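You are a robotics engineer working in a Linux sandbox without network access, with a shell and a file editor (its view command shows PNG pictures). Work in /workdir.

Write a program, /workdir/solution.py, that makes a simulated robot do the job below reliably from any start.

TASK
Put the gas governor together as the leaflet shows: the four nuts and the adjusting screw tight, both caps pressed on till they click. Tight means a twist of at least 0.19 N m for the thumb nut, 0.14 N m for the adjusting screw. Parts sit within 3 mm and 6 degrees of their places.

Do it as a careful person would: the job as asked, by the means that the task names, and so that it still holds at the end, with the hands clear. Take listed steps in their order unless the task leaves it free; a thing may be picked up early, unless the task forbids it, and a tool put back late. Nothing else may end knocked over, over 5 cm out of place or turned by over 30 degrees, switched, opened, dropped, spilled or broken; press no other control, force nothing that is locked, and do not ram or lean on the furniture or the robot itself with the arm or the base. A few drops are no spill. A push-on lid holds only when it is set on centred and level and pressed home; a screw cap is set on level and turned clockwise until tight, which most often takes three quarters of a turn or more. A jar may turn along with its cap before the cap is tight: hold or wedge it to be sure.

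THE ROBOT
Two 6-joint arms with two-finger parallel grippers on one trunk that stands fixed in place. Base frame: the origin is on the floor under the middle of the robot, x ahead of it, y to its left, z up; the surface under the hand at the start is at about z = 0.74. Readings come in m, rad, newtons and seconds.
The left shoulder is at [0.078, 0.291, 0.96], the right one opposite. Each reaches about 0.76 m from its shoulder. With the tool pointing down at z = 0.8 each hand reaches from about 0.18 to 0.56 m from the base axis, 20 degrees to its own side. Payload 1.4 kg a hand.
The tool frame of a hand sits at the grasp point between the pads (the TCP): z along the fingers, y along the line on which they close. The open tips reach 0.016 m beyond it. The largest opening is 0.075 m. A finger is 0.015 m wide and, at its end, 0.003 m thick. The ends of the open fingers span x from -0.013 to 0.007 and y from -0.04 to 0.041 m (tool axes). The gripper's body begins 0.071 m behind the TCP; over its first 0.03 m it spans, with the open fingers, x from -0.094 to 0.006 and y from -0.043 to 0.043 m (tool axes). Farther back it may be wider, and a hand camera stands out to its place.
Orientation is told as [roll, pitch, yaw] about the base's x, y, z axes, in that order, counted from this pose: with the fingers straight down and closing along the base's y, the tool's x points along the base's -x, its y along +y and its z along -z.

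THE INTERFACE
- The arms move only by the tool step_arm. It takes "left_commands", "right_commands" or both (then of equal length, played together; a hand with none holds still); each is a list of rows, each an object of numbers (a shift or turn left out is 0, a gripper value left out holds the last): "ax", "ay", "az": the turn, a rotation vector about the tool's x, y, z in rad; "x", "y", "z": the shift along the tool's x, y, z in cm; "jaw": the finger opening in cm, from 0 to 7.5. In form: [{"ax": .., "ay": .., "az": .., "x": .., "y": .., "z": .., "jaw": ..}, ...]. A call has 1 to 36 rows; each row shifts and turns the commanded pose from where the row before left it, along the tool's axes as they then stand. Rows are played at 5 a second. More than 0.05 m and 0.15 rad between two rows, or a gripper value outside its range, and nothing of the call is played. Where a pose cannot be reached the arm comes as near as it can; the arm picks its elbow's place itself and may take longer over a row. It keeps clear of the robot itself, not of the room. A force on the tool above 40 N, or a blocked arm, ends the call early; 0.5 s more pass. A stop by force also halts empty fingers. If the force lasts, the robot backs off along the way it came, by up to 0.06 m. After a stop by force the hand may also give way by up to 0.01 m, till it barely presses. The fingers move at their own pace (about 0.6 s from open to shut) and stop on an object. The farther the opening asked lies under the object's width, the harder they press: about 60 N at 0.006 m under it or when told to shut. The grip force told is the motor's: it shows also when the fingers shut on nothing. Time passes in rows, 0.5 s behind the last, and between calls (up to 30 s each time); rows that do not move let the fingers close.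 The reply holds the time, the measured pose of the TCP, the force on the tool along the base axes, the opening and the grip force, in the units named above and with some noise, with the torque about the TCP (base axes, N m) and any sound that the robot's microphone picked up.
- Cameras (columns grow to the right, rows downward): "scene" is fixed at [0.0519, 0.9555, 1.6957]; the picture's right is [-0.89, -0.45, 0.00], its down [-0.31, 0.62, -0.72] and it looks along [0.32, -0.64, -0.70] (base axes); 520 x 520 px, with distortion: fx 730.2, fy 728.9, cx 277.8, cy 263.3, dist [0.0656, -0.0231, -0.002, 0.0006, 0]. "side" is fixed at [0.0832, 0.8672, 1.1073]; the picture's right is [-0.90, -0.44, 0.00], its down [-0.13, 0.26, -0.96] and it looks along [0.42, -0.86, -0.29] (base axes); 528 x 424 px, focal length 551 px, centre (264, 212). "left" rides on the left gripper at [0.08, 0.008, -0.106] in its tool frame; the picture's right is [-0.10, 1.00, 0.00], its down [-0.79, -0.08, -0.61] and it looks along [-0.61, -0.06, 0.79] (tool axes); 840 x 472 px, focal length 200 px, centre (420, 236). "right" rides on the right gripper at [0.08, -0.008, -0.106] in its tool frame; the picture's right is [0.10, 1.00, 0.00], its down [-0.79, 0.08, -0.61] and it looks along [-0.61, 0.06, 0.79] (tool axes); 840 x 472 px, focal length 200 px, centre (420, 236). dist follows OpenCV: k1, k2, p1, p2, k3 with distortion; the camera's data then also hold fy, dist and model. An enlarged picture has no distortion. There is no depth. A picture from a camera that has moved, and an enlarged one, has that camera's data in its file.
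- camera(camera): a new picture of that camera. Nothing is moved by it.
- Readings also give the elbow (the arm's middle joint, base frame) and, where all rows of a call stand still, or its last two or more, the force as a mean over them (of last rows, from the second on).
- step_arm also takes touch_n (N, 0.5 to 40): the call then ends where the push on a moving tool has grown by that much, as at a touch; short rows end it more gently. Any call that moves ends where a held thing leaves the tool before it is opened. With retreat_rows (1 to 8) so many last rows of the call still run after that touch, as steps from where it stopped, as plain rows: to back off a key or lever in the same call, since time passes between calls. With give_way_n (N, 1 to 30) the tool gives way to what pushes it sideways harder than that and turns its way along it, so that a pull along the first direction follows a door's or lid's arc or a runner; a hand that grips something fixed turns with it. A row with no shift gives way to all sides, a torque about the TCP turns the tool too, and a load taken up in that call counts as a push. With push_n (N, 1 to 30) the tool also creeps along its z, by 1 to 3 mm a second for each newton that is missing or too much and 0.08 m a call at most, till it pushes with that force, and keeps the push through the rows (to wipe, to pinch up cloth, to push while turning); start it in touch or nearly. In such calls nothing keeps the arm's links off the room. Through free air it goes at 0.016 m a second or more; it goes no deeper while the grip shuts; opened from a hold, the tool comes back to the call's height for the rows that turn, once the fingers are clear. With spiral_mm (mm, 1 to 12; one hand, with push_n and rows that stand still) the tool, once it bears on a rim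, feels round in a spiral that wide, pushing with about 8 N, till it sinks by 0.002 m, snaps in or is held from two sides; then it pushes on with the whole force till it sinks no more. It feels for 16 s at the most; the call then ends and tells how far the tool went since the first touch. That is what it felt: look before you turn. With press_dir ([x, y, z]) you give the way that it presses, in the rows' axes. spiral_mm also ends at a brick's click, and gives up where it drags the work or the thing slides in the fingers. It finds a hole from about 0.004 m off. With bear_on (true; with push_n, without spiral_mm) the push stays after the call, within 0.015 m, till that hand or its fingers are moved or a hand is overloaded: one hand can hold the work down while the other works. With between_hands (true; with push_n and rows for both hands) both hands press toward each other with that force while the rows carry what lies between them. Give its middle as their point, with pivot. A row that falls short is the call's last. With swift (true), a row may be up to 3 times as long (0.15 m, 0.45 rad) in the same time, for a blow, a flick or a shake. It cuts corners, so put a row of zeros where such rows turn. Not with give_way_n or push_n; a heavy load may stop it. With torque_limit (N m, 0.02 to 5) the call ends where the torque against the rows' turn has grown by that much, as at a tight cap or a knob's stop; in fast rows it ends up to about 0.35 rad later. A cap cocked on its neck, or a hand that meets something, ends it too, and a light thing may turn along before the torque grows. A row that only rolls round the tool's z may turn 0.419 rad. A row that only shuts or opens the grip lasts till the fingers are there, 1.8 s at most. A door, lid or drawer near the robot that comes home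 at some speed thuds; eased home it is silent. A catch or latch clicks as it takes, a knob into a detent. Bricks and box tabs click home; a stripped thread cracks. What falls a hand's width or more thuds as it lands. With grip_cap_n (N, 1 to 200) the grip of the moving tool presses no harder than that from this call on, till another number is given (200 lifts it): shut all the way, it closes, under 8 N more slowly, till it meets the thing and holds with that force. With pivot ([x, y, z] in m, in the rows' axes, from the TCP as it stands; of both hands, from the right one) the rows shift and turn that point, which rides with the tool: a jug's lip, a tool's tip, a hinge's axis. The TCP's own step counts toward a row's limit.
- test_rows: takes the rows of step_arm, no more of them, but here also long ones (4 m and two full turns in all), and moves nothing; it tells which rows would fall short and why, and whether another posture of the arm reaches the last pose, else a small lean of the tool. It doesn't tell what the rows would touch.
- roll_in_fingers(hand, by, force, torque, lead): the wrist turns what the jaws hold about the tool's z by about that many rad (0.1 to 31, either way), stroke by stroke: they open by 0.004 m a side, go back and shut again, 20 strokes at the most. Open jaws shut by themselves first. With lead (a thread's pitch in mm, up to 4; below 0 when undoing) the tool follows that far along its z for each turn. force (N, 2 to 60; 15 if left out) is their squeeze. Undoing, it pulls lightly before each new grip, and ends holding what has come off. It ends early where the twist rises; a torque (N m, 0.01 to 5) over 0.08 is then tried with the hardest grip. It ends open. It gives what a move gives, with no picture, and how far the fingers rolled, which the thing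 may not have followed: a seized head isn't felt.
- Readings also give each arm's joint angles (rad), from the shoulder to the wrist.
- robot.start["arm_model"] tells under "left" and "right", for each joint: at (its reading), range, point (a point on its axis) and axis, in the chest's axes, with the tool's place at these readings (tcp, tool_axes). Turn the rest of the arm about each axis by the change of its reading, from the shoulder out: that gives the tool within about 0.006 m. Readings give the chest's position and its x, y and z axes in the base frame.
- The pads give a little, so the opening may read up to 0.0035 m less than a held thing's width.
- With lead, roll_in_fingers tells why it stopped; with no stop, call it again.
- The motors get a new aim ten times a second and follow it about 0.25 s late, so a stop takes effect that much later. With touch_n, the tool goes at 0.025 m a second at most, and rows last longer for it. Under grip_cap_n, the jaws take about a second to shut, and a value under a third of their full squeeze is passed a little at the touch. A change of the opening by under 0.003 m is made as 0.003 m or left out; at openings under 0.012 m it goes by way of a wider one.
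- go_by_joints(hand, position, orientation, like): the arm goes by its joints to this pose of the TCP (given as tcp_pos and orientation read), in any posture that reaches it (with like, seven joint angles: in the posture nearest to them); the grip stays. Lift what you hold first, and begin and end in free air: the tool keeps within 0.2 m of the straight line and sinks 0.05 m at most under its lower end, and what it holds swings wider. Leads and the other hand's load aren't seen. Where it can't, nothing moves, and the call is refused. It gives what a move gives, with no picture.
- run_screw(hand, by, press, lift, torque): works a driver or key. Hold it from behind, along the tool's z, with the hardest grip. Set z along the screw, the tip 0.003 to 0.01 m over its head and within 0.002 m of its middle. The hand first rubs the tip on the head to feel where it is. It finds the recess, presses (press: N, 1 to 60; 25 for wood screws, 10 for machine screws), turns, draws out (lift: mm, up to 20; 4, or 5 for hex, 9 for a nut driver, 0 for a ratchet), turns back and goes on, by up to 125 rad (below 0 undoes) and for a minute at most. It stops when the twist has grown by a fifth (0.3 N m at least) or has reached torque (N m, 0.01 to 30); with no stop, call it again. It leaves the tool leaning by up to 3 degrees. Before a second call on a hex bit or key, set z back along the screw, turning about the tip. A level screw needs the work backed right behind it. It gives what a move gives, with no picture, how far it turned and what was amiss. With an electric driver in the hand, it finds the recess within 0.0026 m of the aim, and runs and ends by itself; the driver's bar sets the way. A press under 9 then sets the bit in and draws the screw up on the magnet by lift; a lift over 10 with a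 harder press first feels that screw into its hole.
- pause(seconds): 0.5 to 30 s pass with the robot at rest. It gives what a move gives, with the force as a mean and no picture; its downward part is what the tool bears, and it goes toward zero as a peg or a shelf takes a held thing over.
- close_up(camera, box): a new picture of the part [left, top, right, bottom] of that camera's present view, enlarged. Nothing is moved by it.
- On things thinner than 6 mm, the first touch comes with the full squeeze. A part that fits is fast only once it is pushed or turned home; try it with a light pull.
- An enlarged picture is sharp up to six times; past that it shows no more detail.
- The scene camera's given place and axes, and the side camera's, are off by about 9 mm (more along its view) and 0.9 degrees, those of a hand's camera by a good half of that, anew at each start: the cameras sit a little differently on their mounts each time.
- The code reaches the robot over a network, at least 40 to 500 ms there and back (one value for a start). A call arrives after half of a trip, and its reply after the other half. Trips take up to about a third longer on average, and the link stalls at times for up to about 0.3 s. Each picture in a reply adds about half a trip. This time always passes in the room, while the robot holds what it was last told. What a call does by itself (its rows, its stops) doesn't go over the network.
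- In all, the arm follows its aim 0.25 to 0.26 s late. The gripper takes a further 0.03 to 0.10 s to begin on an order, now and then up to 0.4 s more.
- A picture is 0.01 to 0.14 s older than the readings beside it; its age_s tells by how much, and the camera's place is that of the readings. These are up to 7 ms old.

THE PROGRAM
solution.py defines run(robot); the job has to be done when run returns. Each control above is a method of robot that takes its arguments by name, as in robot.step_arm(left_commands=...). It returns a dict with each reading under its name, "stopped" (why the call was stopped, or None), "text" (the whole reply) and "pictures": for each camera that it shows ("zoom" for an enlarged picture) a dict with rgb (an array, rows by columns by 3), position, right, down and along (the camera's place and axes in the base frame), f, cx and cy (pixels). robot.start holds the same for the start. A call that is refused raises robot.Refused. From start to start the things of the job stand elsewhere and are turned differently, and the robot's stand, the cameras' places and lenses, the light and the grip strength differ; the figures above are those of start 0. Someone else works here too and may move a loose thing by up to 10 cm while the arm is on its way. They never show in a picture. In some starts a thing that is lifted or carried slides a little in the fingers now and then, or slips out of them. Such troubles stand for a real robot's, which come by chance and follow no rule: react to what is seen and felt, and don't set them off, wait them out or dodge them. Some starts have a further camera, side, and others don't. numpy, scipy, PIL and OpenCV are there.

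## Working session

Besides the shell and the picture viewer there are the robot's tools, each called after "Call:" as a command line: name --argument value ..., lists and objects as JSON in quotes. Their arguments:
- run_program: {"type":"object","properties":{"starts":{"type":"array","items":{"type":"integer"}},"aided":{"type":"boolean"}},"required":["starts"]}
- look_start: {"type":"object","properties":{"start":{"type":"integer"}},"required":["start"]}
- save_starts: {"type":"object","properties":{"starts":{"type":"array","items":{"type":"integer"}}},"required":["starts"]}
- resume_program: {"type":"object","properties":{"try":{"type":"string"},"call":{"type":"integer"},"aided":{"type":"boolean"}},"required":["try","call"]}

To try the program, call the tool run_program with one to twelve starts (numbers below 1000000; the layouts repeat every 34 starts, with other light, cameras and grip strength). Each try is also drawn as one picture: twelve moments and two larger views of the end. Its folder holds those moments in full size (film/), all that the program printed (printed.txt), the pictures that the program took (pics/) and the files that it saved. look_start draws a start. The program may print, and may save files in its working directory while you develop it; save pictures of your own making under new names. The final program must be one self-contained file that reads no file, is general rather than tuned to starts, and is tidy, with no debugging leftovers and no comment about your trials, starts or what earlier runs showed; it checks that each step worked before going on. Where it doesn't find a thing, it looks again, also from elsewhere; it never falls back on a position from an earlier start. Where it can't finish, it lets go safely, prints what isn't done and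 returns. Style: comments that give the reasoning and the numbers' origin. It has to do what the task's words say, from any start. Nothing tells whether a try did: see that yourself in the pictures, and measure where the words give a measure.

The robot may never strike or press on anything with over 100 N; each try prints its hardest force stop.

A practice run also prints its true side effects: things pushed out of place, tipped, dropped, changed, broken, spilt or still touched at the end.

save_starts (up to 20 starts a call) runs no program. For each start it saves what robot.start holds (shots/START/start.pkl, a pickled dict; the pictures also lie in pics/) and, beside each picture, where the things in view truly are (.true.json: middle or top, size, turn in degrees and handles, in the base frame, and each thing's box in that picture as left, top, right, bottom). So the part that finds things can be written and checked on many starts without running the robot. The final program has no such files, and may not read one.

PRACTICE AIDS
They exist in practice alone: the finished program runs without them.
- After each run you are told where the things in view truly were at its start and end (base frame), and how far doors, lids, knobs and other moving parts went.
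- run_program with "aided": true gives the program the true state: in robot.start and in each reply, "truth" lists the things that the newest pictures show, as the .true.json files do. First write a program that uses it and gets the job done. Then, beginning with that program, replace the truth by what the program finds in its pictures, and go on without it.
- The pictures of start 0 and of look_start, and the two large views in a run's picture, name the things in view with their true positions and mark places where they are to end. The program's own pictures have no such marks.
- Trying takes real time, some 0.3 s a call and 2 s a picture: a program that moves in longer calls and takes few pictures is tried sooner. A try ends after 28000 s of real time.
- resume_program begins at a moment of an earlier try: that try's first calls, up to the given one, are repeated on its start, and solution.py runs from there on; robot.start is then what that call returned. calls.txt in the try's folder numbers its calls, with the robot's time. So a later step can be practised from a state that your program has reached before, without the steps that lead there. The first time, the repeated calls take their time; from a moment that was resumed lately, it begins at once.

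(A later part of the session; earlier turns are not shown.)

```bash
cd /workdir; ls; wc -l src/*; cat src/40_arm.py src/50_bench.py
```

```text
cases
dev
pics
runs
shots
solution.py
src
start0
tools
view
   110 src/10_geometry.py
   243 src/20_shapes.py
   195 src/30_fitting.py
   249 src/40_arm.py
   182 src/50_bench.py
   407 src/60_handling.py
   189 src/70_survey.py
   498 src/80_assembly.py
  2073 total


# ---------------------------------------------------------------- the arms
# Link lengths and joint ranges are those of robot.start['arm_model']. The angles used here are the
# same for both arms: bearing, shoulder, elbow, wrist pitch, wrist yaw and roll.

SHOULDER = (20.0, 960.0)  # out from the arm's upright axis, and height
UPPER_ARM, FOREARM, FOREARM_RISE, WRIST = 264.0, 252.2, 0.2402, 74.0
HAND = np.array([44.0, 0.0, 166.3])  # from the wrist's centre to the TCP, in the tool frame
LOWEST = np.array([-1.6, -1.536, FOREARM_RISE + 0.3, -1.536, -1.536, -2.059])
HIGHEST = np.array([1.6, 2.059, 3.054, 1.536, 1.536, 2.059])
BEND = 0.55  # with the elbow straighter than this, a mm of reach takes so much angle that the arm hunts
USUAL = np.array([0.0, 0.5, 1.6, 1.0, 0.0, 0.0])


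def forward(angles, base):
    bearing, shoulder, elbow, pitch, yaw, roll = angles
    slope, hang = shoulder + elbow - math.pi / 2 - FOREARM_RISE, shoulder + elbow + pitch - math.pi
    out = SHOULDER[0] + UPPER_ARM * math.sin(shoulder) + FOREARM * math.cos(slope) - WRIST * math.sin(hang)
    z = SHOULDER[1] + UPPER_ARM * math.cos(shoulder) - FOREARM * math.sin(slope) - WRIST * math.cos(hang)
    axes = about_z(bearing) @ rotation([0, hang, 0]) @ rotation([yaw, 0, 0]) @ pointing_down(roll)
    return Pose(axes @ HAND + [base[0] + out * math.cos(bearing), base[1] + out * math.sin(bearing), z], axes)


def inverse(pose, base):
    """The angles for a pose. Beyond reach the elbow comes out overstretched, below its range."""
    x, y, z = pose.t - pose.R @ HAND - [*base, 0]
    bearing = math.atan2(y, x)
    axes = about_z(-bearing) @ pose.R
    hang = math.atan2(-axes[0, 2], -axes[2, 2])
    out, up = math.hypot(x, y) + WRIST * math.sin(hang) - SHOULDER[0], z + WRIST * math.cos(hang) - SHOULDER[1]
    cosine = (out ** 2 + up ** 2 - UPPER_ARM ** 2 - FOREARM ** 2) / (2 * UPPER_ARM * FOREARM)
    bend = math.acos(max(cosine, -1)) if cosine < 1 else 1 - cosine
    shoulder = math.atan2(out, up) - math.atan2(FOREARM * math.sin(bend), UPPER_ARM + FOREARM * math.cos(bend))
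    elbow = bend + FOREARM_RISE
    return np.array([bearing, shoulder, elbow, hang + math.pi - shoulder - elbow,
                     math.asin(np.clip(axes[1, 2], -1, 1)), math.atan2(-axes[1, 0], axes[1, 1])])


class Link:
    """The robot and its latest reply."""

    def __init__(self, robot):
        self.robot, self.reply, self.rested = robot, robot.start, True
        self.heard = ''  # the sounds since this was last cleared

    def call(self, control, **arguments):
        try:
            self.reply = getattr(self.robot, control)(**arguments)
        except self.robot.Refused as refusal:
            raise Trouble(f'a move was refused ({refusal})') from refusal
        self.rested = control == 'pause'
        self.heard += ''.join(line for line in self.reply['text'].splitlines() if line.startswith('heard'))
        return self.reply

    def rest(self):
        """Pictures are a little older than the readings, so the two agree only once the arms are still."""
        if not self.rested:
            self.call('pause', seconds=0.5)


class Arm:
    """One arm. `read` is the tool's frame by the motors, `pose` the same with what the camera has
    taught about their error. All moves are given in the corrected terms."""

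    # The error has an offset and a gain for each joint, a shift, and a turn of the camera about the
    # TCP. These are their likely sizes: the task tells of 2 to 6 degrees, most of it in the wrist.
    DOUBT = np.r_[0.012, 0.015, 0.015, 0.05, 0.04, 0.07, [0.012] * 6, [12.0] * 3, [0.007] * 3]

    def __init__(self, link, name):
        self.link, self.name = link, name
        self.side = 1 if name == 'left' else -1
        self.base = np.array([60.0, 300.0 * self.side])
        picture = link.robot.start['pictures'][name]
        self.mount = self.read.inv() @ camera_of(picture)
        self.lens = {key: picture[key] for key in ('f', 'cx', 'cy')}
        self.error = np.zeros(len(self.DOUBT))
        self.grasp = None  # how the fingers hold a thing, if they do

    # readings

    def reading(self, key):
        return np.array(self.link.reply[f'{self.name}_{key}'])

    @property
    def read(self):
        roll, pitch, yaw = self.reading('orientation')
        turn = about_z(yaw) @ rotation([0, pitch, 0]) @ rotation([roll, 0, 0])
        return Pose(1000 * self.reading('tcp_pos'), turn @ pointing_down(0))

    @property
    def opening(self):
        return 1000 * float(self.reading('opening'))

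    @property
    def pose(self):
        return self.corrected(self.read, self.error)

    @property
    def held(self):
        return self.grasp and self.grasp.thing

    # kinematics

    def corrected(self, read, error):
        angles = inverse(read, self.base)
        true = forward(angles + error[:6] + error[6:12] * (angles - USUAL), self.base)
        return (true @ forward(angles, self.base).inv() @ read).moved(error[12:15])

    def camera(self, read, error):
        return self.corrected(read, error) @ Pose(R=rotation(error[15:])) @ self.mount

    def angles(self, pose):
        """What the motors read when the tool truly has this pose."""
        true = inverse(pose.moved(-self.error[12:15]), self.base)
        return USUAL + (true - USUAL - self.error[:6]) / (1 + self.error[6:12])

    def as_read(self, pose):
        return forward(self.angles(pose), self.base)

    def margin(self, pose):
        """How far (rad) the joints stay from their limits; negative if the pose is out of reach."""
        angles = self.angles(pose)
        return min((angles - LOWEST).min(), (HIGHEST - angles).min())

    def bend(self, pose):
        return self.angles(pose)[2] - FOREARM_RISE

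    def bearing(self, point):
        return math.atan2(point[1] - self.base[1], point[0] - self.base[0])

    def distance(self, point):
        return math.hypot(point[0] - self.base[0], point[1] - self.base[1])

    def drawn_in(self, pose):
        """The pose, brought as much nearer to the arm's base as it takes to reach it."""
        inward = 4 * unit([*(self.base - pose.t[:2]), 0])
        while self.distance(pose.t) > 280:
            angles = self.angles(pose)
            if angles[2] > LOWEST[2] + 0.04 and angles[3] < HIGHEST[3] - 0.035:
                break
            pose = pose.moved(inward)
        return pose

    # moves

    def play(self, steps, opening=None, origin=None, **options):
        """Runs through readings in turn, a row for each; a number among them is an opening for the jaws.
        Rows add to the last command, so starting from the present reading makes up for any lag. Where
        the hand is held fast that would build up force, and the last command is given as `origin`."""
        rows, last = [], origin or self.read
        for step in steps:
            if isinstance(step, Pose):
                change, last = last.inv() @ step, step
                rows.append(dict(zip(('x', 'y', 'z', 'ax', 'ay', 'az'),
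                                     map(float, [*change.t / 10, *rotvec(change.R)]))))
            else:
                rows.append({'jaw': float(step) / 10})
        if opening is not None:
            rows[0]['jaw'] = float(np.clip(opening, 0, 75)) / 10
        for first in range(0, len(rows), 36):
            reply = self.link.call('step_arm', **{f'{self.name}_commands': rows[first:first + 36]}, **options)
            if reply['stopped']:
                break
        return reply

    def line(self, pose, stride=30.0, **options):
        """Moves straight to a pose by at most `stride` mm a row. The tool turns as it would if the
        joints went evenly, which takes the roll the way round that its range allows."""
        start, first, last = self.read, inverse(self.read, self.base), self.angles(pose)
        shift = forward(last, self.base).t - start.t
        # The three pitch joints turn the tool by their sum; a row may turn 0.15 rad.
        change = last - first
        turn = abs(change[0]) + math.hypot(change[1:4].sum(), change[4]) + abs(change[5])
        n = max(1, math.ceil(max(np.linalg.norm(shift), max(turn, abs(change[2])) * 30 / 0.14) / stride))
        return self.play([Pose(start.t + shift * k / n, forward(first + change * k / n, self.base).R)
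                          for k in range(1, n + 1)], **options)

    def settle(self, pose, within=0.5, **options):
        """The soft joints stop short by some mm, so the rest of the way is asked for again."""
        for _ in range(4):
            reply = self.line(pose, **options)
            miss = self.pose.inv() @ pose
            if reply['stopped'] or np.linalg.norm(miss.t) < within and np.linalg.norm(rotvec(miss.R)) < within / 60:
                break
        return reply

    def jaws(self, opening, **options):
        return self.play([opening], **options)

    # pictures

    def look(self, point=None, span=None):
        """A picture from the hand's camera: all of it, or enlarged to show `span` mm round a point."""
        self.link.rest()
        camera = self.camera(self.read, self.error)
        if point is None:
            picture = self.link.robot.camera(camera=self.name)['pictures'][self.name]
        else:
            seen = camera.inv() @ point
            depth = max(seen[2], 30.0)
            middle = np.array([self.lens['cx'], self.lens['cy']])
            zoom = np.clip(middle[1] * depth / (self.lens['f'] * span), 1.1, 6.0)
            half = np.floor(middle / zoom)
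            centre = np.round(np.clip(seen[:2] / depth * self.lens['f'] + middle, half, 2 * middle - half))
            box = [int(v) for v in (*(centre - half), *(centre + half))]
            picture = self.link.robot.close_up(camera=self.name, box=box)['pictures']['zoom']
        load = [(self.held.shape, self.pose @ self.grasp.grip)] if self.grasp else []
        return View(picture, camera, [(Gripper(self.opening), self.pose)] + load)

    def aimed(self, place, target, twist=0.0):
        """The tool's pose with its camera at `place` and a free view of `target`. The fingers begin 31
        degrees off the tool's z, so the tool leans until the target is at most 22 degrees off it."""
        sight = unit(target - place)
        bearing = self.bearing(place)
        axes = pointing_down(bearing + np.clip(wrap(math.atan2(sight[1], sight[0]) + twist - bearing), -1.7, 1.7))
        axes = rotation(unit(np.cross(-UP, sight)) * max(0.0, math.acos(-sight[2]) - 0.38)) @ axes
        return Pose(place - axes @ self.mount.t, axes)

    def calibrate_mount(self):
        """The camera sits some 5 mm off its given place. The outline of the fingers tells where."""
        for opening in (50, 65, 35):
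            self.jaws(opening)
            view = self.look(self.pose @ [0, 0, -5], 45)
            view.blockers = []
            fit = locate(view, Gripper(self.opening).outline(), self.pose, 16, [6, 6, 6, 0.01, 0.002, 0.01],
                         ranges=np.arange(0.91, 1.1, 0.015), keep=3)
            if fit.support > 0.6:
                self.mount = fit.pose.inv() @ view.camera
                return
        raise Trouble(f'the {self.name} camera does not show its fingers')

    def calibrate(self, sightings, landmark, fixed):
        """Fits the error to sightings (reading, pose in the camera's frame) of a thing that stands level
        on the bench. Its place is fitted too unless it is `fixed`, and is returned."""
        def place(x):
            return landmark if fixed else standing(landmark.t[:2] + 100 * x[-3:-1], landmark.yaw + x[-1])

        def misses(x):
            # Whatever the joints' errors, the task puts the fingertips only some mm from their reading.
            usual = forward(USUAL, self.base)
            rows = [np.r_[x[:12], (self.corrected(usual, x[:-3] * self.DOUBT).t - usual.t) / 6, x[15:]]]
            for read, seen in sightings:
                miss = self.camera(read, x[:-3] * self.DOUBT).inv() @ place(x) @ seen.inv()
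                rows.append(np.r_[miss.t / 0.9, rotvec(miss.R) / 0.003])  # the play of the joints
            return np.concatenate(rows)
        x = least_squares(misses, np.r_[self.error / self.DOUBT, 0, 0, 0], method='lm', ftol=1e-3).x
        self.error = x[:-3] * self.DOUBT
        return place(x), abs(misses(x)[len(x):]).reshape(-1, 6).max(1)


# ---------------------------------------------------------------- what stands on the bench

# The leans (degrees) at which a part that has fallen may come to rest, other than upright. The ring
# and the spring are alike at both ends; the wide parts do not topple.
TOPPLED = {'filter ring': [90], 'valve spindle': [105], 'spring': [90], 'spring button': [90, 180],
           'thumb nut': [90, 180], 'adjusting screw': [98, 180], 'dust cap': [90, 180], 'test point cap': [90, 180]}


def allowance(pose):
    """A part loses a fifth of its outline in its own shadow when it lies on its side, and a tenth upside down."""
    return 1 + 0.25 * math.sin(pose.lean) + 0.1 * (pose.lean > 2.5)


class Thing:
    def __init__(self, name, pose=None):
        self.name, self.shape, self.pose = name, SHAPES[name], pose
        self.leans = np.radians([0] + TOPPLED.get(name, []))
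        self.steady = True  # there is no reason to think that it has toppled

    @property
    def toppled(self):
        return self.pose.lean > 1.0

    def settled(self, pose):
        """How it comes to rest on the bench from a pose."""
        lean = min(self.leans, key=lambda lean: abs(lean - pose.lean))
        if not lean:
            return standing(pose.t, pose.yaw)
        return standing(pose @ [0, 0, self.shape.height / 2], pose.azimuth) @ self.shape.leaning(lean)

    def adopt(self, seen):
        """Takes a measured pose, and returns how far it was off. Any lean that this adds is the camera's.
        It is taken out about the upper part, where the hand works."""
        before, upper = self.pose, Pose([0, 0, 0.75 * self.shape.height])
        turn = about_z(rotvec(seen.R @ before.R.T)[2])
        self.pose = Pose(seen @ upper.t, turn @ before.R) @ upper.inv()
        self.steady = not self.toppled
        return np.linalg.norm(self.pose.t - before.t)

    @property
    def posts(self):
        posts = np.array(self.shape.posts, float)
        tops = self.pose @ posts[:, [0, 1, 3]] + np.outer(posts[:, 2], UP) * math.sin(self.pose.lean)
        return np.insert(tops, 2, posts[:, 2], 1)


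def clearance(points, things):
    """The least room that points have beside or above things; negative where they are in one."""
    if not things:
        return 1000.0
    posts = np.vstack([thing.posts for thing in things])
    low, high = points.min(0), points.max(0)
    posts = posts[np.all(abs(posts[:, :2] - (low + high)[:2] / 2) < (high - low)[:2] / 2 + posts[:, 2:3] + 40, 1)]
    points = points[points[:, 2] < posts[:, 3].max(initial=0) + 40]
    beside = np.hypot(points[:, :1] - posts[:, 0], points[:, 1:2] - posts[:, 1]) - posts[:, 2]
    return np.maximum(beside, points[:, 2:] - posts[:, 3]).min(initial=40.0)


def mat_tone(tones):
    """The mat's tone in a picture: it is the only green thing, with a green excess of 0.13 to 0.25."""
    green = (tones[..., 0] > 0.07) & (tones[..., 0] < 0.45) & (abs(tones[..., 1] + 0.03) < 0.25)
    return np.median(tones[green], 0) if green.any() else np.array([0.18, 0.0, 4.7])


def is_mat(tones, mat):
    """Grey things lack all of the mat's green excess, so the line is drawn half way. Shadows keep it."""
    off = tones - mat
    return (np.hypot(off[..., 0], 0.6 * off[..., 1]) < 0.45 * mat[0]) & (off[..., 2] > -1.0) & (off[..., 2] < 0.5)


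def mat_round(view, shape, pose):
    """The share of mat in a band from 5 to 9 mm round a thing's outline."""
    outside = ~view.covered(pose @ shape.blocks()[0])
    distance = cv2.distanceTransform(outside.astype(np.uint8), cv2.DIST_L2, 3) / view.scale(pose.t)
    band, tones = abs(distance - 7) < 2, view.tones
    return (is_mat(tones, mat_tone(tones)) & band).sum() / max(band.sum(), 1)


class Plan:
    """The bench from above. Seen from several sides, only a thing's own footprint never shows mat."""

    CELL = 2.0
    POINTS = np.moveaxis(np.mgrid[41:900:CELL, -759:760:CELL, TABLE:TABLE + 1], 0, -1)[:, :, 0]

    def __init__(self, views):
        seen, bare = np.zeros((2, *self.POINTS.shape[:2]))
        for view in views:
            pixels = view.project(self.POINTS).astype(np.float32)
            hand = view.covered(*[pose @ block for solid, pose in view.blockers for block in solid.blocks()])
            hand = cv2.dilate(hand.astype(np.uint8), np.ones((7, 7), np.uint8))
            offset = self.POINTS - view.camera.t
            steep = -offset[..., 2] / np.linalg.norm(offset, axis=2)
            shown = (view.within(pixels, 1) & (offset @ view.camera.R[:, 2] > 50) & (steep > 0.45)
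                     & (cv2.remap(hand, pixels, None, cv2.INTER_NEAREST) == 0))
            tones = cv2.remap(view.tones, pixels, None, cv2.INTER_LINEAR)
            weight = shown * steep ** 5  # an error in the camera's angle tells most in a flat view
            seen += weight
            bare += weight * is_mat(tones, mat_tone(tones[shown]))
        labels, _ = ndimage.label(bare > 0.4 * seen)
        mat = labels == np.bincount(labels.ravel(), labels.ravel() > 0).argmax()
        self.covered = self.opened(~mat, 3)

    @classmethod
    def depth(cls, mask):
        """How far each cell lies inside the mask."""
        return cls.CELL * cv2.distanceTransform(mask.astype(np.uint8), cv2.DIST_L2, cv2.DIST_MASK_PRECISE)

    @classmethod
    def opened(cls, mask, radius):
        """What a disc can sweep inside the mask."""
        return mask & (cls.depth(cls.depth(mask) <= radius) <= radius + cls.CELL)

    @classmethod
    def cells(cls, points):
        index = np.round((np.asarray(points)[..., :2] - cls.POINTS[0, 0, :2]) / cls.CELL).astype(int)
        return tuple(np.moveaxis(np.clip(index, 0, np.array(cls.POINTS.shape[:2]) - 1), -1, 0))

    @classmethod
    def under(cls, things, margin):
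        mask = np.zeros(cls.POINTS.shape[:2], np.uint8)
        for x, y, radius, _ in (post for thing in things for post in thing.posts):
            cv2.circle(mask, tuple(int(i) for i in cls.cells([x, y]))[::-1], round((radius + margin) / cls.CELL), 1, -1)
        return mask > 0

    def islands(self, known, radius, least):
        """Middles of the covered patches, other than `known` things, that are too narrow for a disc of
        this radius, measure `least` mm2 or more, and have mat round most of their rim."""
        left = self.opened(self.covered & ~self.under(known, 7), 3)
        labels, _ = ndimage.label(self.opened(left & ~self.opened(left, radius), 3))
        found = []
        for label, box in enumerate(ndimage.find_objects(labels), 1):
            box = tuple(slice(max(0, side.start - 4), side.stop + 4) for side in box)
            patch = labels[box] == label
            rim = ndimage.binary_dilation(patch, iterations=3) & ~ndimage.binary_dilation(patch)
            if patch.sum() * self.CELL ** 2 >= least and self.covered[box][rim].mean() < 0.35:
                found.append(self.POINTS[box][patch].mean(0))
        return found


class Bench:
    """The things that stand on the bench, and the room round them. One that has to be looked for has no pose."""

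    def __init__(self):
        self.things = [Thing(name) for name in SHAPES for _ in range(4 if name == 'thumb nut' else 1)]
        self.body = self.things[0]  # mounted parts are added to its shape
        self.on_mat = self.unblocked = np.full(Plan.POINTS.shape[:2], -np.inf)

    def chart(self, plan, bases):
        """Notes how far each cell is from the mat's bounds, and from what stands on it: leaflet, bins, strays."""
        known = plan.under(self.others(), 7)
        labels, _ = ndimage.label(plan.covered & ~plan.opened(plan.covered & ~known, 25))
        mat = ~plan.covered | known | np.isin(labels, np.setdiff1d(labels[known], 0))

        def hull(cells):
            corners = cv2.convexHull(np.array(cells, np.int32)[:, ::-1].copy())
            return cv2.fillConvexPoly(np.zeros(mat.shape, np.uint8), corners, 1) > 0
        # Between the bench's edge and the robot there is only air, and so there is for 80 mm past its ends.
        cells, aside = np.argwhere(mat), np.array([0, 80 / plan.CELL])
        air = hull(np.vstack([cells + aside, cells - aside, np.transpose(plan.cells(bases))])) & ~hull(cells)
        blocked = plan.opened(~(mat | air), 6)
        self.on_mat = plan.depth(mat)
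        self.unblocked = np.maximum(self.unblocked, plan.depth(~blocked) - plan.depth(blocked))  # furniture stays put

    def room(self, points):
        """The least room to the furniture. The bins are 120 mm high; the leaflet is higher but leans back."""
        return (self.unblocked[Plan.cells(points)] + 0.45 * np.maximum(points[:, 2] - TABLE - 130, 0)).min()

    def vacated(self, plan):
        """Things at whose places the plan shows bare mat; far from the camera, it may be 10 mm off."""
        return [thing for thing in self.others() if plan.covered[plan.under([thing], 10)].mean() < 0.05]

    def others(self, *things):
        return [thing for thing in self.things if thing.pose and thing not in things]

    def missing(self):
        return [thing for thing in self.things if not thing.pose]

    def ceiling(self):
        """A height that clears all things by 16 mm."""
        return 16 + max((thing.pose.t[2] if thing.pose else TABLE) + thing.shape.height for thing in self.things)
```

```bash
cd /workdir; cat src/60_handling.py src/70_survey.py
```

```text
# ---------------------------------------------------------------- picking up and setting down

class Lost(Trouble):
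    """A thing is not where it was thought to be. Its pose is dropped, so that it is looked for."""

    def __init__(self, thing, how='is not where it was'):
        super().__init__(f'the {thing.name} {how}')
        thing.pose = None


# For each part: its width where it is gripped, the height of the fingertips over its foot, and the
# squeeze (N). The tips stay just above any shoulder, and high enough to clear the governor.
HOLDS = {
    'body': (35.2, 22.0, 200), 'filter ring': (36.0, 19.0, 30), 'valve spindle': (8.0, 35.5, 40),
    'diaphragm': (26.8, 5.0, 3), 'spring': (24.0, 22.0, 25), 'spring button': (26.0, 5.5, 25),
    'cover': (36.0, 36.0, 200), 'thumb nut': (24.0, 4.0, 30), 'adjusting screw': (24.0, 13.5, 30),
    'dust cap': (43.0, 11.0, 25), 'test point cap': (15.0, 7.0, 25),
}
# Where along its axis a toppled part is gripped, and its width there.
WAISTS = {'filter ring': (17, 36.0), 'valve spindle': (21, 12.4), 'spring': (19, 24.0), 'spring button': (10, 26.0),
          'thumb nut': (9.5, 24.0), 'adjusting screw': (10, 28.5), 'dust cap': (14, 43.0), 'test point cap': (10, 15.0)}
RUBBER = 'diaphragm'  # the whole of it narrows in a grip, by about 1 mm for each newton
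BEAM = 172.0  # the beam that carries the arms ends just short of this x
TILTS = np.radians([0, 12, 22, 30, 37, 43, 48])  # beyond the last one the camera meets the bench
# Leaning back, the hand's slide meets it at 35 degrees. From the one limit to the other, the hand turns a
# toppled part so far that it falls the rest of the way.
RIGHTING = np.radians([46, -31])


class Grasp:
    """A way to hold a thing; `grip` is the thing's pose in the tool frame. The body is wider than the jaws
    open, so it is taken by the wall between its bore and a side, or the end of a port."""

    def __init__(self, arm, thing, heading, tilt, side=0):
        self.arm, self.thing, self.tilt = arm, thing, tilt
        self.width, tip, self.squeeze = HOLDS[thing.name]
        self.rise = thing.shape.height - tip + 14
        # The part's axis crosses the pads 5 mm behind their tips, whose lower corner is at `tip`.
        pads = 5 * math.cos(tilt) + 6 * abs(math.sin(tilt))
        spot = thing.pose @ [0, 0, tip + pads]
        self.posture = Pose()  # how it is to be set down
        if thing.toppled:
            waist, self.width = WAISTS[thing.name]
            spot = thing.pose @ [0, 0, waist]
            spot[2] = max(spot[2], TABLE + 2.5 + pads)
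            self.rise = thing.posts[:, 3].max() - spot[2] + pads + 14
        if side:
            # The inner finger's edges meet the bore's rim 14.8 mm from its axis, if their middle is abreast of it.
            self.width += 23.9 * math.sin(heading - thing.pose.yaw) ** 2
            spot += about_z(heading) @ [13.4 * tilt - 6, side * (14.8 + self.width / 2), 0]
        axes = pointing_down(heading, tilt)
        self.grip = Pose(spot - axes @ [0, 0, Gripper.TIP - 5], axes).inv() @ thing.pose
        if thing.toppled:
            self.lay(tilt)
        self.opening = self.width + 12
        self.room = self.score = None

    def lay(self, tilt):
        """Plans to set the thing down as it lies in the fingers when the hand has this tilt."""
        held = Pose(R=pointing_down(0, tilt) @ self.grip.R)
        leaning = self.thing.shape.leaning(held.lean)
        self.posture = Pose(leaning.t, about_z(-held.azimuth) @ held.R)

    def fouls(self):
        """Whether the fingers would shut on a wider part of a toppled thing, such as the spindle's disc."""
        edges = self.grip @ self.thing.shape.blocks()[0]
        return self.thing.toppled and Gripper(self.width + 7).contains(edges, 2.0).any()

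    def pose(self, place=None):
        """The tool's pose with the thing at a place, or else where it stands."""
        return (place or self.thing.pose) @ self.grip.inv()


class Handler:
    def __init__(self, robot):
        self.link = Link(robot)
        self.arms = [Arm(self.link, 'left'), Arm(self.link, 'right')]
        self.bench = Bench()
        self.reserved = []
        self.active = None  # the arm that is out over the bench

    # moving about

    def move(self, arm, pose, **options):
        if arm.held is self.bench.body:
            options.setdefault('stride', 12)  # it is near the arm's payload
        for _ in range(3):
            stopped = arm.line(pose, **options)['stopped']
            if not stopped:
                return
            self.feel(arm)
            if 'left the tool' not in stopped:  # a light grip may lose touch for a moment and yet hold
                break
        raise Trouble(f'the {arm.name} arm was stopped on its way')

    def feel(self, arm):
        """Checks by the jaws' opening that a held thing is still between them."""
        self.link.rest()
        grasp = arm.grasp
        if grasp and grasp.width - arm.opening > max(3.5, 0.35 * grasp.width):
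            arm.grasp = None
            self.bench.things.append(grasp.thing)
            raise Lost(grasp.thing, 'is not in the fingers')

    def above(self, arm, pose):
        """The pose lifted until the fingers and their load clear everything on the bench."""
        lowest = (pose @ [0, 0, Gripper.TIP])[2] - 5
        if arm.grasp:
            load = pose @ arm.grasp.grip
            lowest = min(lowest, load.t[2] - arm.held.shape.radius * math.sin(load.lean))
            lowest -= 20 * arm.held.toppled  # room for the hand to swing
        return arm.drawn_in(pose.raised(max(0.0, self.bench.ceiling() - lowest)))

    def travel(self, arm, goal, opening=None):
        """Goes up, across and down, after getting the other arm out of the way. Empty jaws open meanwhile."""
        if self.active not in (None, arm):
            self.park(self.active)
        self.active, opening = arm, None if arm.grasp else opening
        for leg, pose in enumerate([self.above(arm, arm.pose), self.above(arm, goal), goal]):
            step = arm.pose.inv() @ pose
            if np.linalg.norm(step.t) > 4 or np.linalg.norm(rotvec(step.R)) > 0.03:
                self.move(arm, pose, opening=opening if leg else None)
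        if opening is not None and abs(arm.opening - opening) > 2:
            arm.jaws(opening)

    def park(self, arm):
        self.active = None
        self.travel(arm, self.above(arm, Pose([250, 430 * arm.side, 950], pointing_down(0.6 * arm.side))))
        self.active = None

    def room(self, arm, pose, opening, rise, things, bend=BEND):
        """The least room that the hand has at a pose and on its way there from above; negative if
        a joint comes within 2 degrees of its limit, or the elbow is bent by less than `bend`."""
        hover = pose.raised(rise)
        if min(arm.margin(pose), arm.margin(hover)) < 0.035 or min(arm.bend(pose), arm.bend(hover)) < bend:
            return -100.0
        hull = Gripper(opening).hull()
        points, top = pose @ hull, self.above(arm, hover)
        path = np.vstack([points, hover.moved((top.t - hover.t) / 2) @ hull, hover @ hull])
        rear = points[hull[:, 2] < -40]
        return min(clearance(path, things), rear[:, 2].min() - TABLE, points[:, 0].min() - BEAM,
                   self.bench.room(points))

    def grasps(self, thing, arms, tilts, things, bend=BEND, tight=False):
        """All ways to take a thing that leave the hand 3 mm of room, the best first. In a `tight` spot 2 mm
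        have to do, the jaws open less, more headings are tried, and the hand may also lean back."""
        found, turns = [], np.arange(-105, 106, 15)
        if tight:
            tilts, turns = np.r_[tilts, -TILTS[1:4]], np.arange(-126, 127, 6)
        for arm in arms:
            bearing = arm.bearing(thing.pose.t)
            ways = [(bearing + turn, 0) for turn in np.radians(turns)]
            if thing.name == 'body':
                ways = [(thing.pose.yaw + k * math.pi / 2, side) for k in range(4) for side in (1, -1)]
            elif math.sin(thing.pose.lean) > 0.7:
                ways = [(thing.pose.azimuth, 0), (thing.pose.azimuth + math.pi, 0)]
            for heading, side in ways:
                for tilt in tilts if arm.distance(thing.pose.t) < 740 else ():
                    grasp = Grasp(arm, thing, heading, tilt, side)
                    grasp.opening -= 5 * tight
                    pose = grasp.pose()
                    grasp.room = self.room(arm, pose, grasp.opening, grasp.rise, things, bend)
                    if grasp.room > 3 - tight and not grasp.fouls():
                        grasp.score = (min(grasp.room, 14) + 40 * min(arm.margin(pose), 0.12) - 12 * abs(tilt)
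                                       + 25 * min(arm.bend(pose), 0.8) - 1.5 * abs(wrap(heading - bearing)))
                        # Held square on, the narrowed diaphragm still spans the studs, and the cover hides less.
                        if thing.name in (RUBBER, 'cover'):
                            grasp.score -= 12 * abs(wrap(heading - thing.pose.yaw, math.pi / 2))
                        found.append(grasp)
        return sorted(found, key=lambda grasp: -grasp.score)

    def onward_grasps(self, thing, arms, things, bend=BEND):
        """The grasps that get on with the job: from straight above, or for a toppled thing those that right it."""
        if not thing.toppled:
            return self.grasps(thing, arms, TILTS[:1], things, bend)
        grasps = self.grasps(thing, arms, RIGHTING, things, bend)
        for grasp in grasps:
            grasp.lay(RIGHTING.sum() - grasp.tilt)
        return [grasp for grasp in grasps if grasp.posture.lean < thing.pose.lean - 1]

    # seeing; a right fit finds half of an outline or more, a wrong one under a third

    def measure(self, arm, thing, reach, turn=0.05):
        """Fits a standing thing near its pose. Its height is left free, as the arm is a few mm off in that too."""
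        shape = thing.shape
        others = [(other.shape, other.pose) for other in self.bench.others(thing)]
        view = arm.look(thing.pose @ [0, 0, shape.height / 2], shape.size + reach / 2)
        if arm.grasp and arm.held.shape.symmetry:
            view.blot(*view.blockers[-1])
        fit = locate(view, shape, thing.pose, reach, shape.doubts(thing.pose, 5, 0.006), others,
                     yaws=shape.yaws(turn, 0.05, thing.pose.lean), ranges=(0.975, 1, 1.025), level=True)
        log('observe', thing.name, fit, np.r_[fit.pose.t - thing.pose.t, math.degrees(wrap(fit.pose.yaw - thing.pose.yaw))], view, [(shape, fit.pose, others)])  #DBG
        return fit

    def observe(self, arm, thing, reach=20.0):
        """Measures a thing afresh, and returns how far it was off. A poor fit is followed by a wider search."""
        fit = self.measure(arm, thing, reach)
        if fit.support <= 0.43:
            fit = max(fit, self.measure(arm, thing, 32, 0.4), key=lambda fit: fit.support)
        if fit.support * allowance(thing.pose) < 0.35:
            raise Lost(thing)
        return thing.adopt(fit.pose)

    def glimpse(self, arm, thing):
        """The same where only a strip of it shows past the held thing, which is too little for a wide search."""
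        fit = self.measure(arm, thing, 6)
        return thing.adopt(fit.pose) if fit.support > 0.43 and fit.shown > 50 else 0.0

    def glance(self, arm):
        """Before the hand goes down: a thing nearby that has left its place may now be in the way."""
        for thing in self.bench.vacated(Plan([arm.look()])):
            if np.linalg.norm(thing.pose.t[:2] - arm.pose.t[:2]) < 200:
                raise Lost(thing)

    def inspect(self, arm):
        """Measures how the held thing lies in the fingers, and returns whether it showed there. It may
        have slid along the pads, or swung round the line on which they close."""
        self.feel(arm)
        grasp, shape = arm.grasp, arm.held.shape
        if arm.held.name == RUBBER:
            shape = shape.squashed(unit(grasp.grip.R[1] * [1, 1, 0]), min(1.0, (arm.opening + 0.2) / grasp.width))
        expected, pads = arm.pose @ grasp.grip, arm.pose @ Pose([0, 0, Gripper.TIP - 5])
        view = arm.look(expected @ [0, 0, shape.height / 2], shape.size + 5)
        view.blockers.pop()
        sigmas = [1.5, 1.5, 1.0, 0.03, 0.03, shape.yaw_doubt]
        fit = locate(view, shape, expected, 3, sigmas, yaws=shape.yaws(0.05))
        fit = refine(view, shape, fit.pose, sigmas, prior=expected, reach=1.0)
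        if fit.support < 0.55:
            others = [locate(view, shape, pads @ Pose(R=rotation([0, swing, 0])) @ pads.inv() @ expected, 10,
                             [3, 3, 3, 0.08, 0.08, shape.yaw_doubt], yaws=shape.yaws(0.1),
                             ranges=(0.95, 0.975, 1, 1.025, 1.05), keep=1) for swing in np.arange(-4, 5) * 0.09]
            # The best of many tries always gains a little, so it has to gain more than that.
            fit = max([fit] + others, key=lambda other: other.support + 0.1 * (other is fit))
        seen = arm.pose.inv() @ fit.pose
        log('inspect', arm.held.name, fit, np.r_[seen.t - grasp.grip.t, np.degrees(rotvec(seen.R @ grasp.grip.R.T))], view, [(shape, fit.pose)])  #DBG
        if fit.support > 0.35:
            grasp.grip = seen
        return fit.support > 0.35

    # taking and leaving

    def lower(self, arm, pose, force, stride=1.5):
        """Sinks slowly toward a pose until something bears `force`. Returns how far above it the tool ends.
        The joints' friction can pass for a touch, so one counts only if the next try gets no farther."""
        for _ in range(6):
            before = arm.pose.t[2]
            stopped = arm.line(pose, stride=stride, touch_n=force)['stopped']
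            rd(arm, 'lower')  #DBG
            if arm.pose.t[2] < pose.t[2] + 1 or arm.pose.t[2] > before - (0.8 if stopped else 0.1):
                break
        return arm.pose.t[2] - pose.t[2]

    def pick(self, grasp):
        arm, thing = grasp.arm, grasp.thing
        self.travel(arm, self.above(arm, grasp.pose().raised(grasp.rise)), grasp.opening)
        self.glance(arm)
        self.move(arm, grasp.pose().raised(grasp.rise))
        if self.observe(arm, thing) > 12:
            raise Trouble(f'the {thing.name} has moved')
        arm.settle(grasp.pose().raised(grasp.rise - 8), 0.8)
        if self.observe(arm, thing, 6) > 5:
            raise Trouble(f'the {thing.name} has moved')
        thing.steady = False
        if self.lower(arm, grasp.pose(), 8, stride=4) < 3:
            arm.settle(grasp.pose(), 0.8, stride=4, touch_n=10)
            arm.jaws(0, grip_cap_n=grasp.squeeze)
            rd(arm, 'shut')  #DBG
            if arm.opening > grasp.width + 4:
                arm.jaws(min(arm.opening + 8, 75))
        if arm.opening > grasp.width + 4:
            self.move(arm, arm.pose.raised(grasp.rise), stride=8)
            raise Lost(thing, 'or something near it stopped the fingers')
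        arm.grasp, grasp.grip = grasp, arm.pose.inv() @ thing.pose
< truncated lines 276-353 >
...         if strict or np.linalg.norm(change.t) > 30 or change.lean > 0.5:
                say('shift', grasp.thing.name, grasp.thing.pose.t[:2], place.t[:2], round(math.degrees(grasp.thing.pose.lean)), round(math.degrees(place.lean)), grasp.arm.name, round(math.degrees(grasp.tilt)))  #DBG
                self.pick(grasp)
                self.set_down(grasp.arm, place)
                return True
        return False

    def loose_near(self, thing, place):
        """The other loose parts within a hand's length of a place, the nearest first."""
        gaps = {other: np.linalg.norm(other.pose.t - place.t) - other.shape.radius
                for other in self.bench.others(thing, self.bench.body)}
        return [other for other in sorted(gaps, key=gaps.get) if gaps[other] < 160]

    def free(self, thing, tight=False):
        """Moves a neighbour that keeps the hands from a thing. Returns whether there was one."""
        with self.keeping_free(Thing('cover', thing.pose)):
            return any(self.grasps(thing, self.arms, TILTS, self.bench.others(thing, other), 0.0, tight)
                       and self.shift(other, self.arms, False) for other in self.loose_near(thing, thing.pose))

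    def make_room(self, thing, grasps, takers):
        """Moves a part away from where a thing could be handed over. Returns whether there was one."""
        for _, place in self.places(grasps, takers, True, self.bench.others(self.bench.body)):
            with self.keeping_free(Thing('body', place)):
                return any(self.shift(other, self.arms, False) for other in self.loose_near(thing, place))
        return False

    def bring(self, thing, takers):
        """Makes one move toward having a thing where `takers` get it. Returns whether there was any."""
        for tight in (False, True):
            grasps = self.grasps(thing, self.arms, TILTS, self.bench.others(thing), 0.0, tight)
            if (self.carry(grasps, takers, True) or self.carry(grasps, takers, False)
                    or self.make_room(thing, grasps, takers) or self.free(thing, tight)):
                return True
        return False

    def fetch(self, thing, takers):
        """Returns the one of `takers` that then holds the thing from straight above. A part that is
        stuck on the governor is first stood on the bench, where it comes to lie level."""
        for _ in range(7):
            arms = self.arms if thing.toppled else takers
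            grasps = self.onward_grasps(thing, arms, self.bench.others(thing))
            if thing.toppled:
                if self.carry(grasps, arms, True) or self.carry(grasps, arms, False):
                    continue
            elif grasps and thing.pose.t[2] < TABLE + 20:
                self.pick(grasps[0])
                return grasps[0].arm
            if not self.bring(thing, arms):
                break
        raise Trouble(f'the {thing.name} could not be brought within reach')

    def empty_hands(self):
        for arm in self.arms:
            if arm.grasp:
                self.set_down(arm, self.free_place(arm.grasp, [arm], False) or arm.held.pose)


# ---------------------------------------------------------------- finding the things

# Survey poses: the TCP's distance from the arm's base, its height, the tool's tilt, and bearings
# (outward is positive). The near ring sees the bench's front edge, the far one stays above the leaflet.
SCAN = [(280, 965, 0.0, (0.5, -0.15, -0.8)), (445, 1030, 0.35, (-0.75, -0.2, 0.35))]
# Calibration views of the body: the camera's distance from the arm's base, bearing, height and twist.
# They differ in every joint, so that the joints' errors can be told apart.
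SIGHTS = [(210, 0, 1040, 0), (290, 0.35, 1000, 0.8), (290, -0.3, 990, -0.8), (230, -0.7, 1000, 0.8),
          (300, -0.7, 1010, -0.8), (280, -0.4, 980, 0), (330, 0.1, 1020, 0.3)]
FREE = [40, 40, 40, 0.1, 0.1, 0.1]  # sigmas of a fit that leaves the whole pose open
QUARTERS = [Pose(R=about_z(k * math.pi / 2)) for k in range(4)]


def quarter_scores(view, shape, pose):
    """The body's block looks alike after each quarter turn. The ports' edges tell two of the four
    from the others, and the colour of the brass nipple (or its red cap) tells those two apart."""
    nipple = [[NIPPLE[0] + 2 * math.cos(a), 2 * math.sin(a), z] for a in range(6) for z in (47, 50, 53)]
    tones = view.tones
    warmth = tones[..., 1] - mat_tone(tones)[1]
    scores = []
    for turned in (pose @ quarter for quarter in QUARTERS):
        pixels = view.project(turned @ nipple)
        u, v = pixels[view.within(pixels)].astype(int).T
        shown = len(u) and view.unhidden(turned @ [[*NIPPLE, NIPPLE_TOP + 8]], [(shape, turned)] + view.blockers)[0]
        scores.append(refine(view, shape, turned, FREE).support + 0.2 * (warmth[v, u].mean() if shown else 0.1))
    return np.array(scores)


class Surveyor(Handler):
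    def scan(self, swerve=0.0):
        """Takes each arm through the survey poses, and yields its views."""
        for arm in sorted(self.arms, key=lambda arm: arm is not self.active):
            for distance, height, tilt, bearings in SCAN:
                for bearing in arm.side * (np.array(bearings) + swerve):
                    place = arm.base + distance * np.array([math.cos(bearing), math.sin(bearing)])
                    self.travel(arm, Pose([*place, height], pointing_down(bearing, tilt)), 75)
                    yield arm.look()

    def overviews(self):
        """The fixed camera sees the whole bench unless an arm is in its way; then the hands look round."""
        for swerve in (0, 0.25):
            for arm in self.arms:
                self.park(arm)
            picture = self.link.robot.camera(camera='scene')['pictures']['scene']
            yield View(picture, camera_of(picture))
            yield from self.scan(swerve)

    def spot_body(self, view):
        """Tries the body's outline all over the bench, in tiles small enough to keep its perspective."""
        half = 0.1 * (view.camera.t[2] - TABLE) + 15
        spots = np.mgrid[190 + half:740:2 * half, half - 600:600:2 * half].reshape(2, -1).T
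        fits = [locate(view, self.bench.body.shape, standing(spot), half + 5, [30, 30, 5, 0.01, 0.01, 0.1],
                       yaws=np.radians(np.arange(0, 180, 7.5)), keep=1, level=True)
                for spot in spots if view.within(view.project(standing(spot).t), -30)
                and np.linalg.norm(spot - view.camera.t[:2]) < 1.8 * (view.camera.t[2] - TABLE)]
        return max([fit for fit in fits if fit.shown > 200], key=lambda fit: fit.support, default=Fit(None, 0, 0))

    def calibrate_arm(self, arm, fixed):
        """Looks at the body from all round, and fits the arm's error to that. The first arm also settles
        where the body stands; for the second one that is `fixed`. Returns scores for its quarter turns."""
        body, sightings, scores = self.bench.body, {}, np.zeros(4)
        arm.error = 0 * arm.error
        for sight in SIGHTS * 2:  # one that fails is tried again when the others have narrowed the search
            distance, bearing, height, twist = sight
            place = arm.base + distance * np.array([math.cos(bearing), arm.side * math.sin(bearing)])
            middle = body.pose @ [0, 0, 30]
            pose = arm.drawn_in(arm.aimed(np.array([*place, height]), middle, twist))
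            if sight in sightings or arm.margin(pose) < 0:
                continue
            self.travel(arm, pose, 75)
            doubt = (1.2, 0.8, 0.4)[min(len(sightings), 2)]
            view = arm.look(middle, 75 + 55 * doubt)
            fit = Fit(None, 0.0, 0)
            for roll in (0, 0.07, -0.07):  # the picture may also be turned about the line of sight
                start = Pose(middle, rotation(roll * unit(middle - view.camera.t))) @ body.pose.moved(-middle)
                near = locate(view, body.shape, start, 70 * doubt, FREE, yaws=body.shape.yaws(0.2 * doubt),
                              ranges=1 + np.arange(-5, 6) * 0.03 * doubt, keep=3)
                fit = max(fit, refine(view, body.shape, near.pose, FREE, reach=3), key=lambda fit: fit.support)
                if fit.support > 0.62:
                    break
            log('calibrate', arm.name, fit, fit.pose.t - body.pose.t)  #DBG
            if fit.support > 0.5:
                before = arm.error
                sighting = arm.read, view.camera.inv() @ fit.pose
                pose, misfit = arm.calibrate([*sightings.values(), sighting], body.pose, fixed)
                if misfit.max() > 6:  # in units of the joints' play
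                    arm.error = before
                    say('misfit', misfit)  #DBG
                    continue
                body.pose, sightings[sight] = pose, sighting
                scores += quarter_scores(view, body.shape, fit.pose)
        if len(sightings) < 5:
            raise Lost(body)
        return scores

    def calibrate(self):
        """The readings are some degrees off; the body, being large and angular, shows by how much."""
        body = self.bench.body
        for arm in self.arms:
            self.park(arm)
            arm.calibrate_mount()
        for view in self.overviews():
            fit = self.spot_body(view)
            log('spot', 'body', fit, fit.pose and fit.pose.t)  #DBG
            # Other things on the bench match up to a third of the body's outline.
            for _ in range(2 if fit.support > 0.38 else 0):
                body.pose = standing(fit.pose.t, fit.pose.yaw)
                near, far = sorted(self.arms, key=lambda arm: arm.distance(body.pose.t))
                try:
                    scores = self.calibrate_arm(near, False) + self.calibrate_arm(far, True)
                except Lost:
                    picture = self.link.robot.camera(camera='scene')['pictures']['scene']
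                    fit = self.spot_body(View(picture, camera_of(picture)))
                    continue
                say('quarters', scores)  #DBG
                body.pose = body.pose @ QUARTERS[scores.argmax()]
                return
        raise Trouble('the body was not found')

    def face(self, spot, radius):
        """An arm whose camera has a near, steep and free view of a spot."""
        arm = self.active
        if arm:
            camera = arm.camera(arm.read, arm.error)
            around = spot + [[x, y, z] for x in (-radius, radius) for y in (-radius, radius) for z in (0, radius)]
            seen = camera.inv() @ around
            # In the picture's upper half, as the fingers fill the lower one.
            shown = np.all(abs(seen[:, :2]) < seen[:, 2:] * [1.3, 1.1]) and np.all(seen[:, 1] < -0.13 * seen[:, 2])
            if shown and np.linalg.norm(spot[:2] - camera.t[:2]) < 190 and camera.t[2] < TABLE + 280:
                return arm
        arm = min(self.arms, key=lambda arm: arm.distance(spot))
        place = spot + 95 * unit([*(arm.base - spot[:2]), 0]) + (self.bench.ceiling() - TABLE + 168) * UP
        place[0] = max(place[0], BEAM + 60)
        pose = arm.drawn_in(arm.aimed(place, spot))
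        self.travel(arm, arm.drawn_in(arm.aimed(pose @ arm.mount.t, spot)), 75)
        return arm

    def match(self, view, thing, lean, spot, reach):
        """The best fit of a thing that rests near a spot with this lean, at any turn."""
        shape, others = thing.shape, [(other.shape, other.pose) for other in self.bench.others(thing)]
        pose, ranges = standing(spot) @ shape.leaning(lean), (0.96, 0.98, 1, 1.02, 1.04)
        sigmas = shape.doubts(pose, 7, 0.008)
        if not lean:
            yaws = shape.yaws(min(shape.symmetry, math.pi) / 2, 0.08)
            return locate(view, shape, pose, reach, sigmas, others, yaws, ranges, level=True)
        # A gleaming stem passes for a rim seen edge on, so each eighth of the turn gets its own fit.
        sectors = [yaws for yaws in np.array_split(shape.yaws(math.pi, 0.08, lean), 8) if len(yaws)]
        fit = max((locate(view, shape, pose, reach + shape.height / 4, sigmas, others, yaws, ranges, level=True)
                   for yaws in sectors), key=lambda fit: fit.support)
        # Such a plain outline is also found on the leaflet and on other parts, but not with mat all round.
        fit.support *= allowance(pose) * (mat_round(view, shape, fit.pose) > 0.78)
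        return fit

    def examine(self, spot, things, radius):
        """Tells which of these things, if any, stands at a spot. If it was missing, its pose is noted."""
        arm = self.face(spot, radius)
        view = arm.look(spot + 0.4 * radius * UP, 1.4 * radius + 15)
        # One thing of each kind: a missing one, or else the nearest, which may be all that there is here.
        things = sorted(things, key=lambda thing: -np.linalg.norm(thing.pose.t - spot) if thing.pose else 0)
        found = [(thing, self.match(view, thing, lean, spot, 0.4 * radius + 10))
                 for thing in {thing.name: thing for thing in things}.values()
                 for lean in ([0.0] if thing.steady else thing.leans)]
        # A short outline is easily found in a part of a longer one.
        thing, fit = max(found, key=lambda item: item[1].support * item[1].shown ** 0.25 * (item[1].shown > 35))
        log('examine', thing.name, fit, np.r_[fit.pose.t, math.degrees(fit.pose.lean), sorted([item[1].support for item in found])[-2:]], view, [(thing.shape, fit.pose)])  #DBG
        if fit.support > 0.45 and fit.shown > 35 and not thing.pose:
            turn = quarter_scores(view, thing.shape, fit.pose).argmax() if thing is self.bench.body else 0
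            thing.pose = thing.settled(fit.pose) @ QUARTERS[turn]

    def survey(self, swerve=0.0):
        """Maps the bench, forgets things that have left their places, and looks for all that are missing."""
        plan = Plan(list(self.scan(swerve)))
        for thing in self.bench.vacated(plan):
            thing.pose = None
        for large, disc, least, radius in ((True, 90, 4000, 75), (False, 30, 50, 25)):
            things = [thing for thing in self.bench.things if (thing.shape.radius > 40) == large]
            spots = [spot for spot in plan.islands(self.bench.others(), disc, least)
                     if spot[0] > BEAM and min(arm.distance(spot) for arm in self.arms) < 730]
            # Across the bench from the hand that is out. Last come spots that may be bits of furniture, or
            # belong to the next workplace, which begins at y = 570.
            for spot in sorted(spots, key=lambda spot: (abs(spot[1]) > 570, self.bench.room(spot[None]) < 25,
                                                        -spot[1] * self.active.side)):
                if not all(thing.pose for thing in things):
                    self.examine(spot, things, radius)
        for thing in self.bench.missing():
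            thing.steady = False
        self.bench.chart(plan, np.array([arm.base for arm in self.arms]))
```

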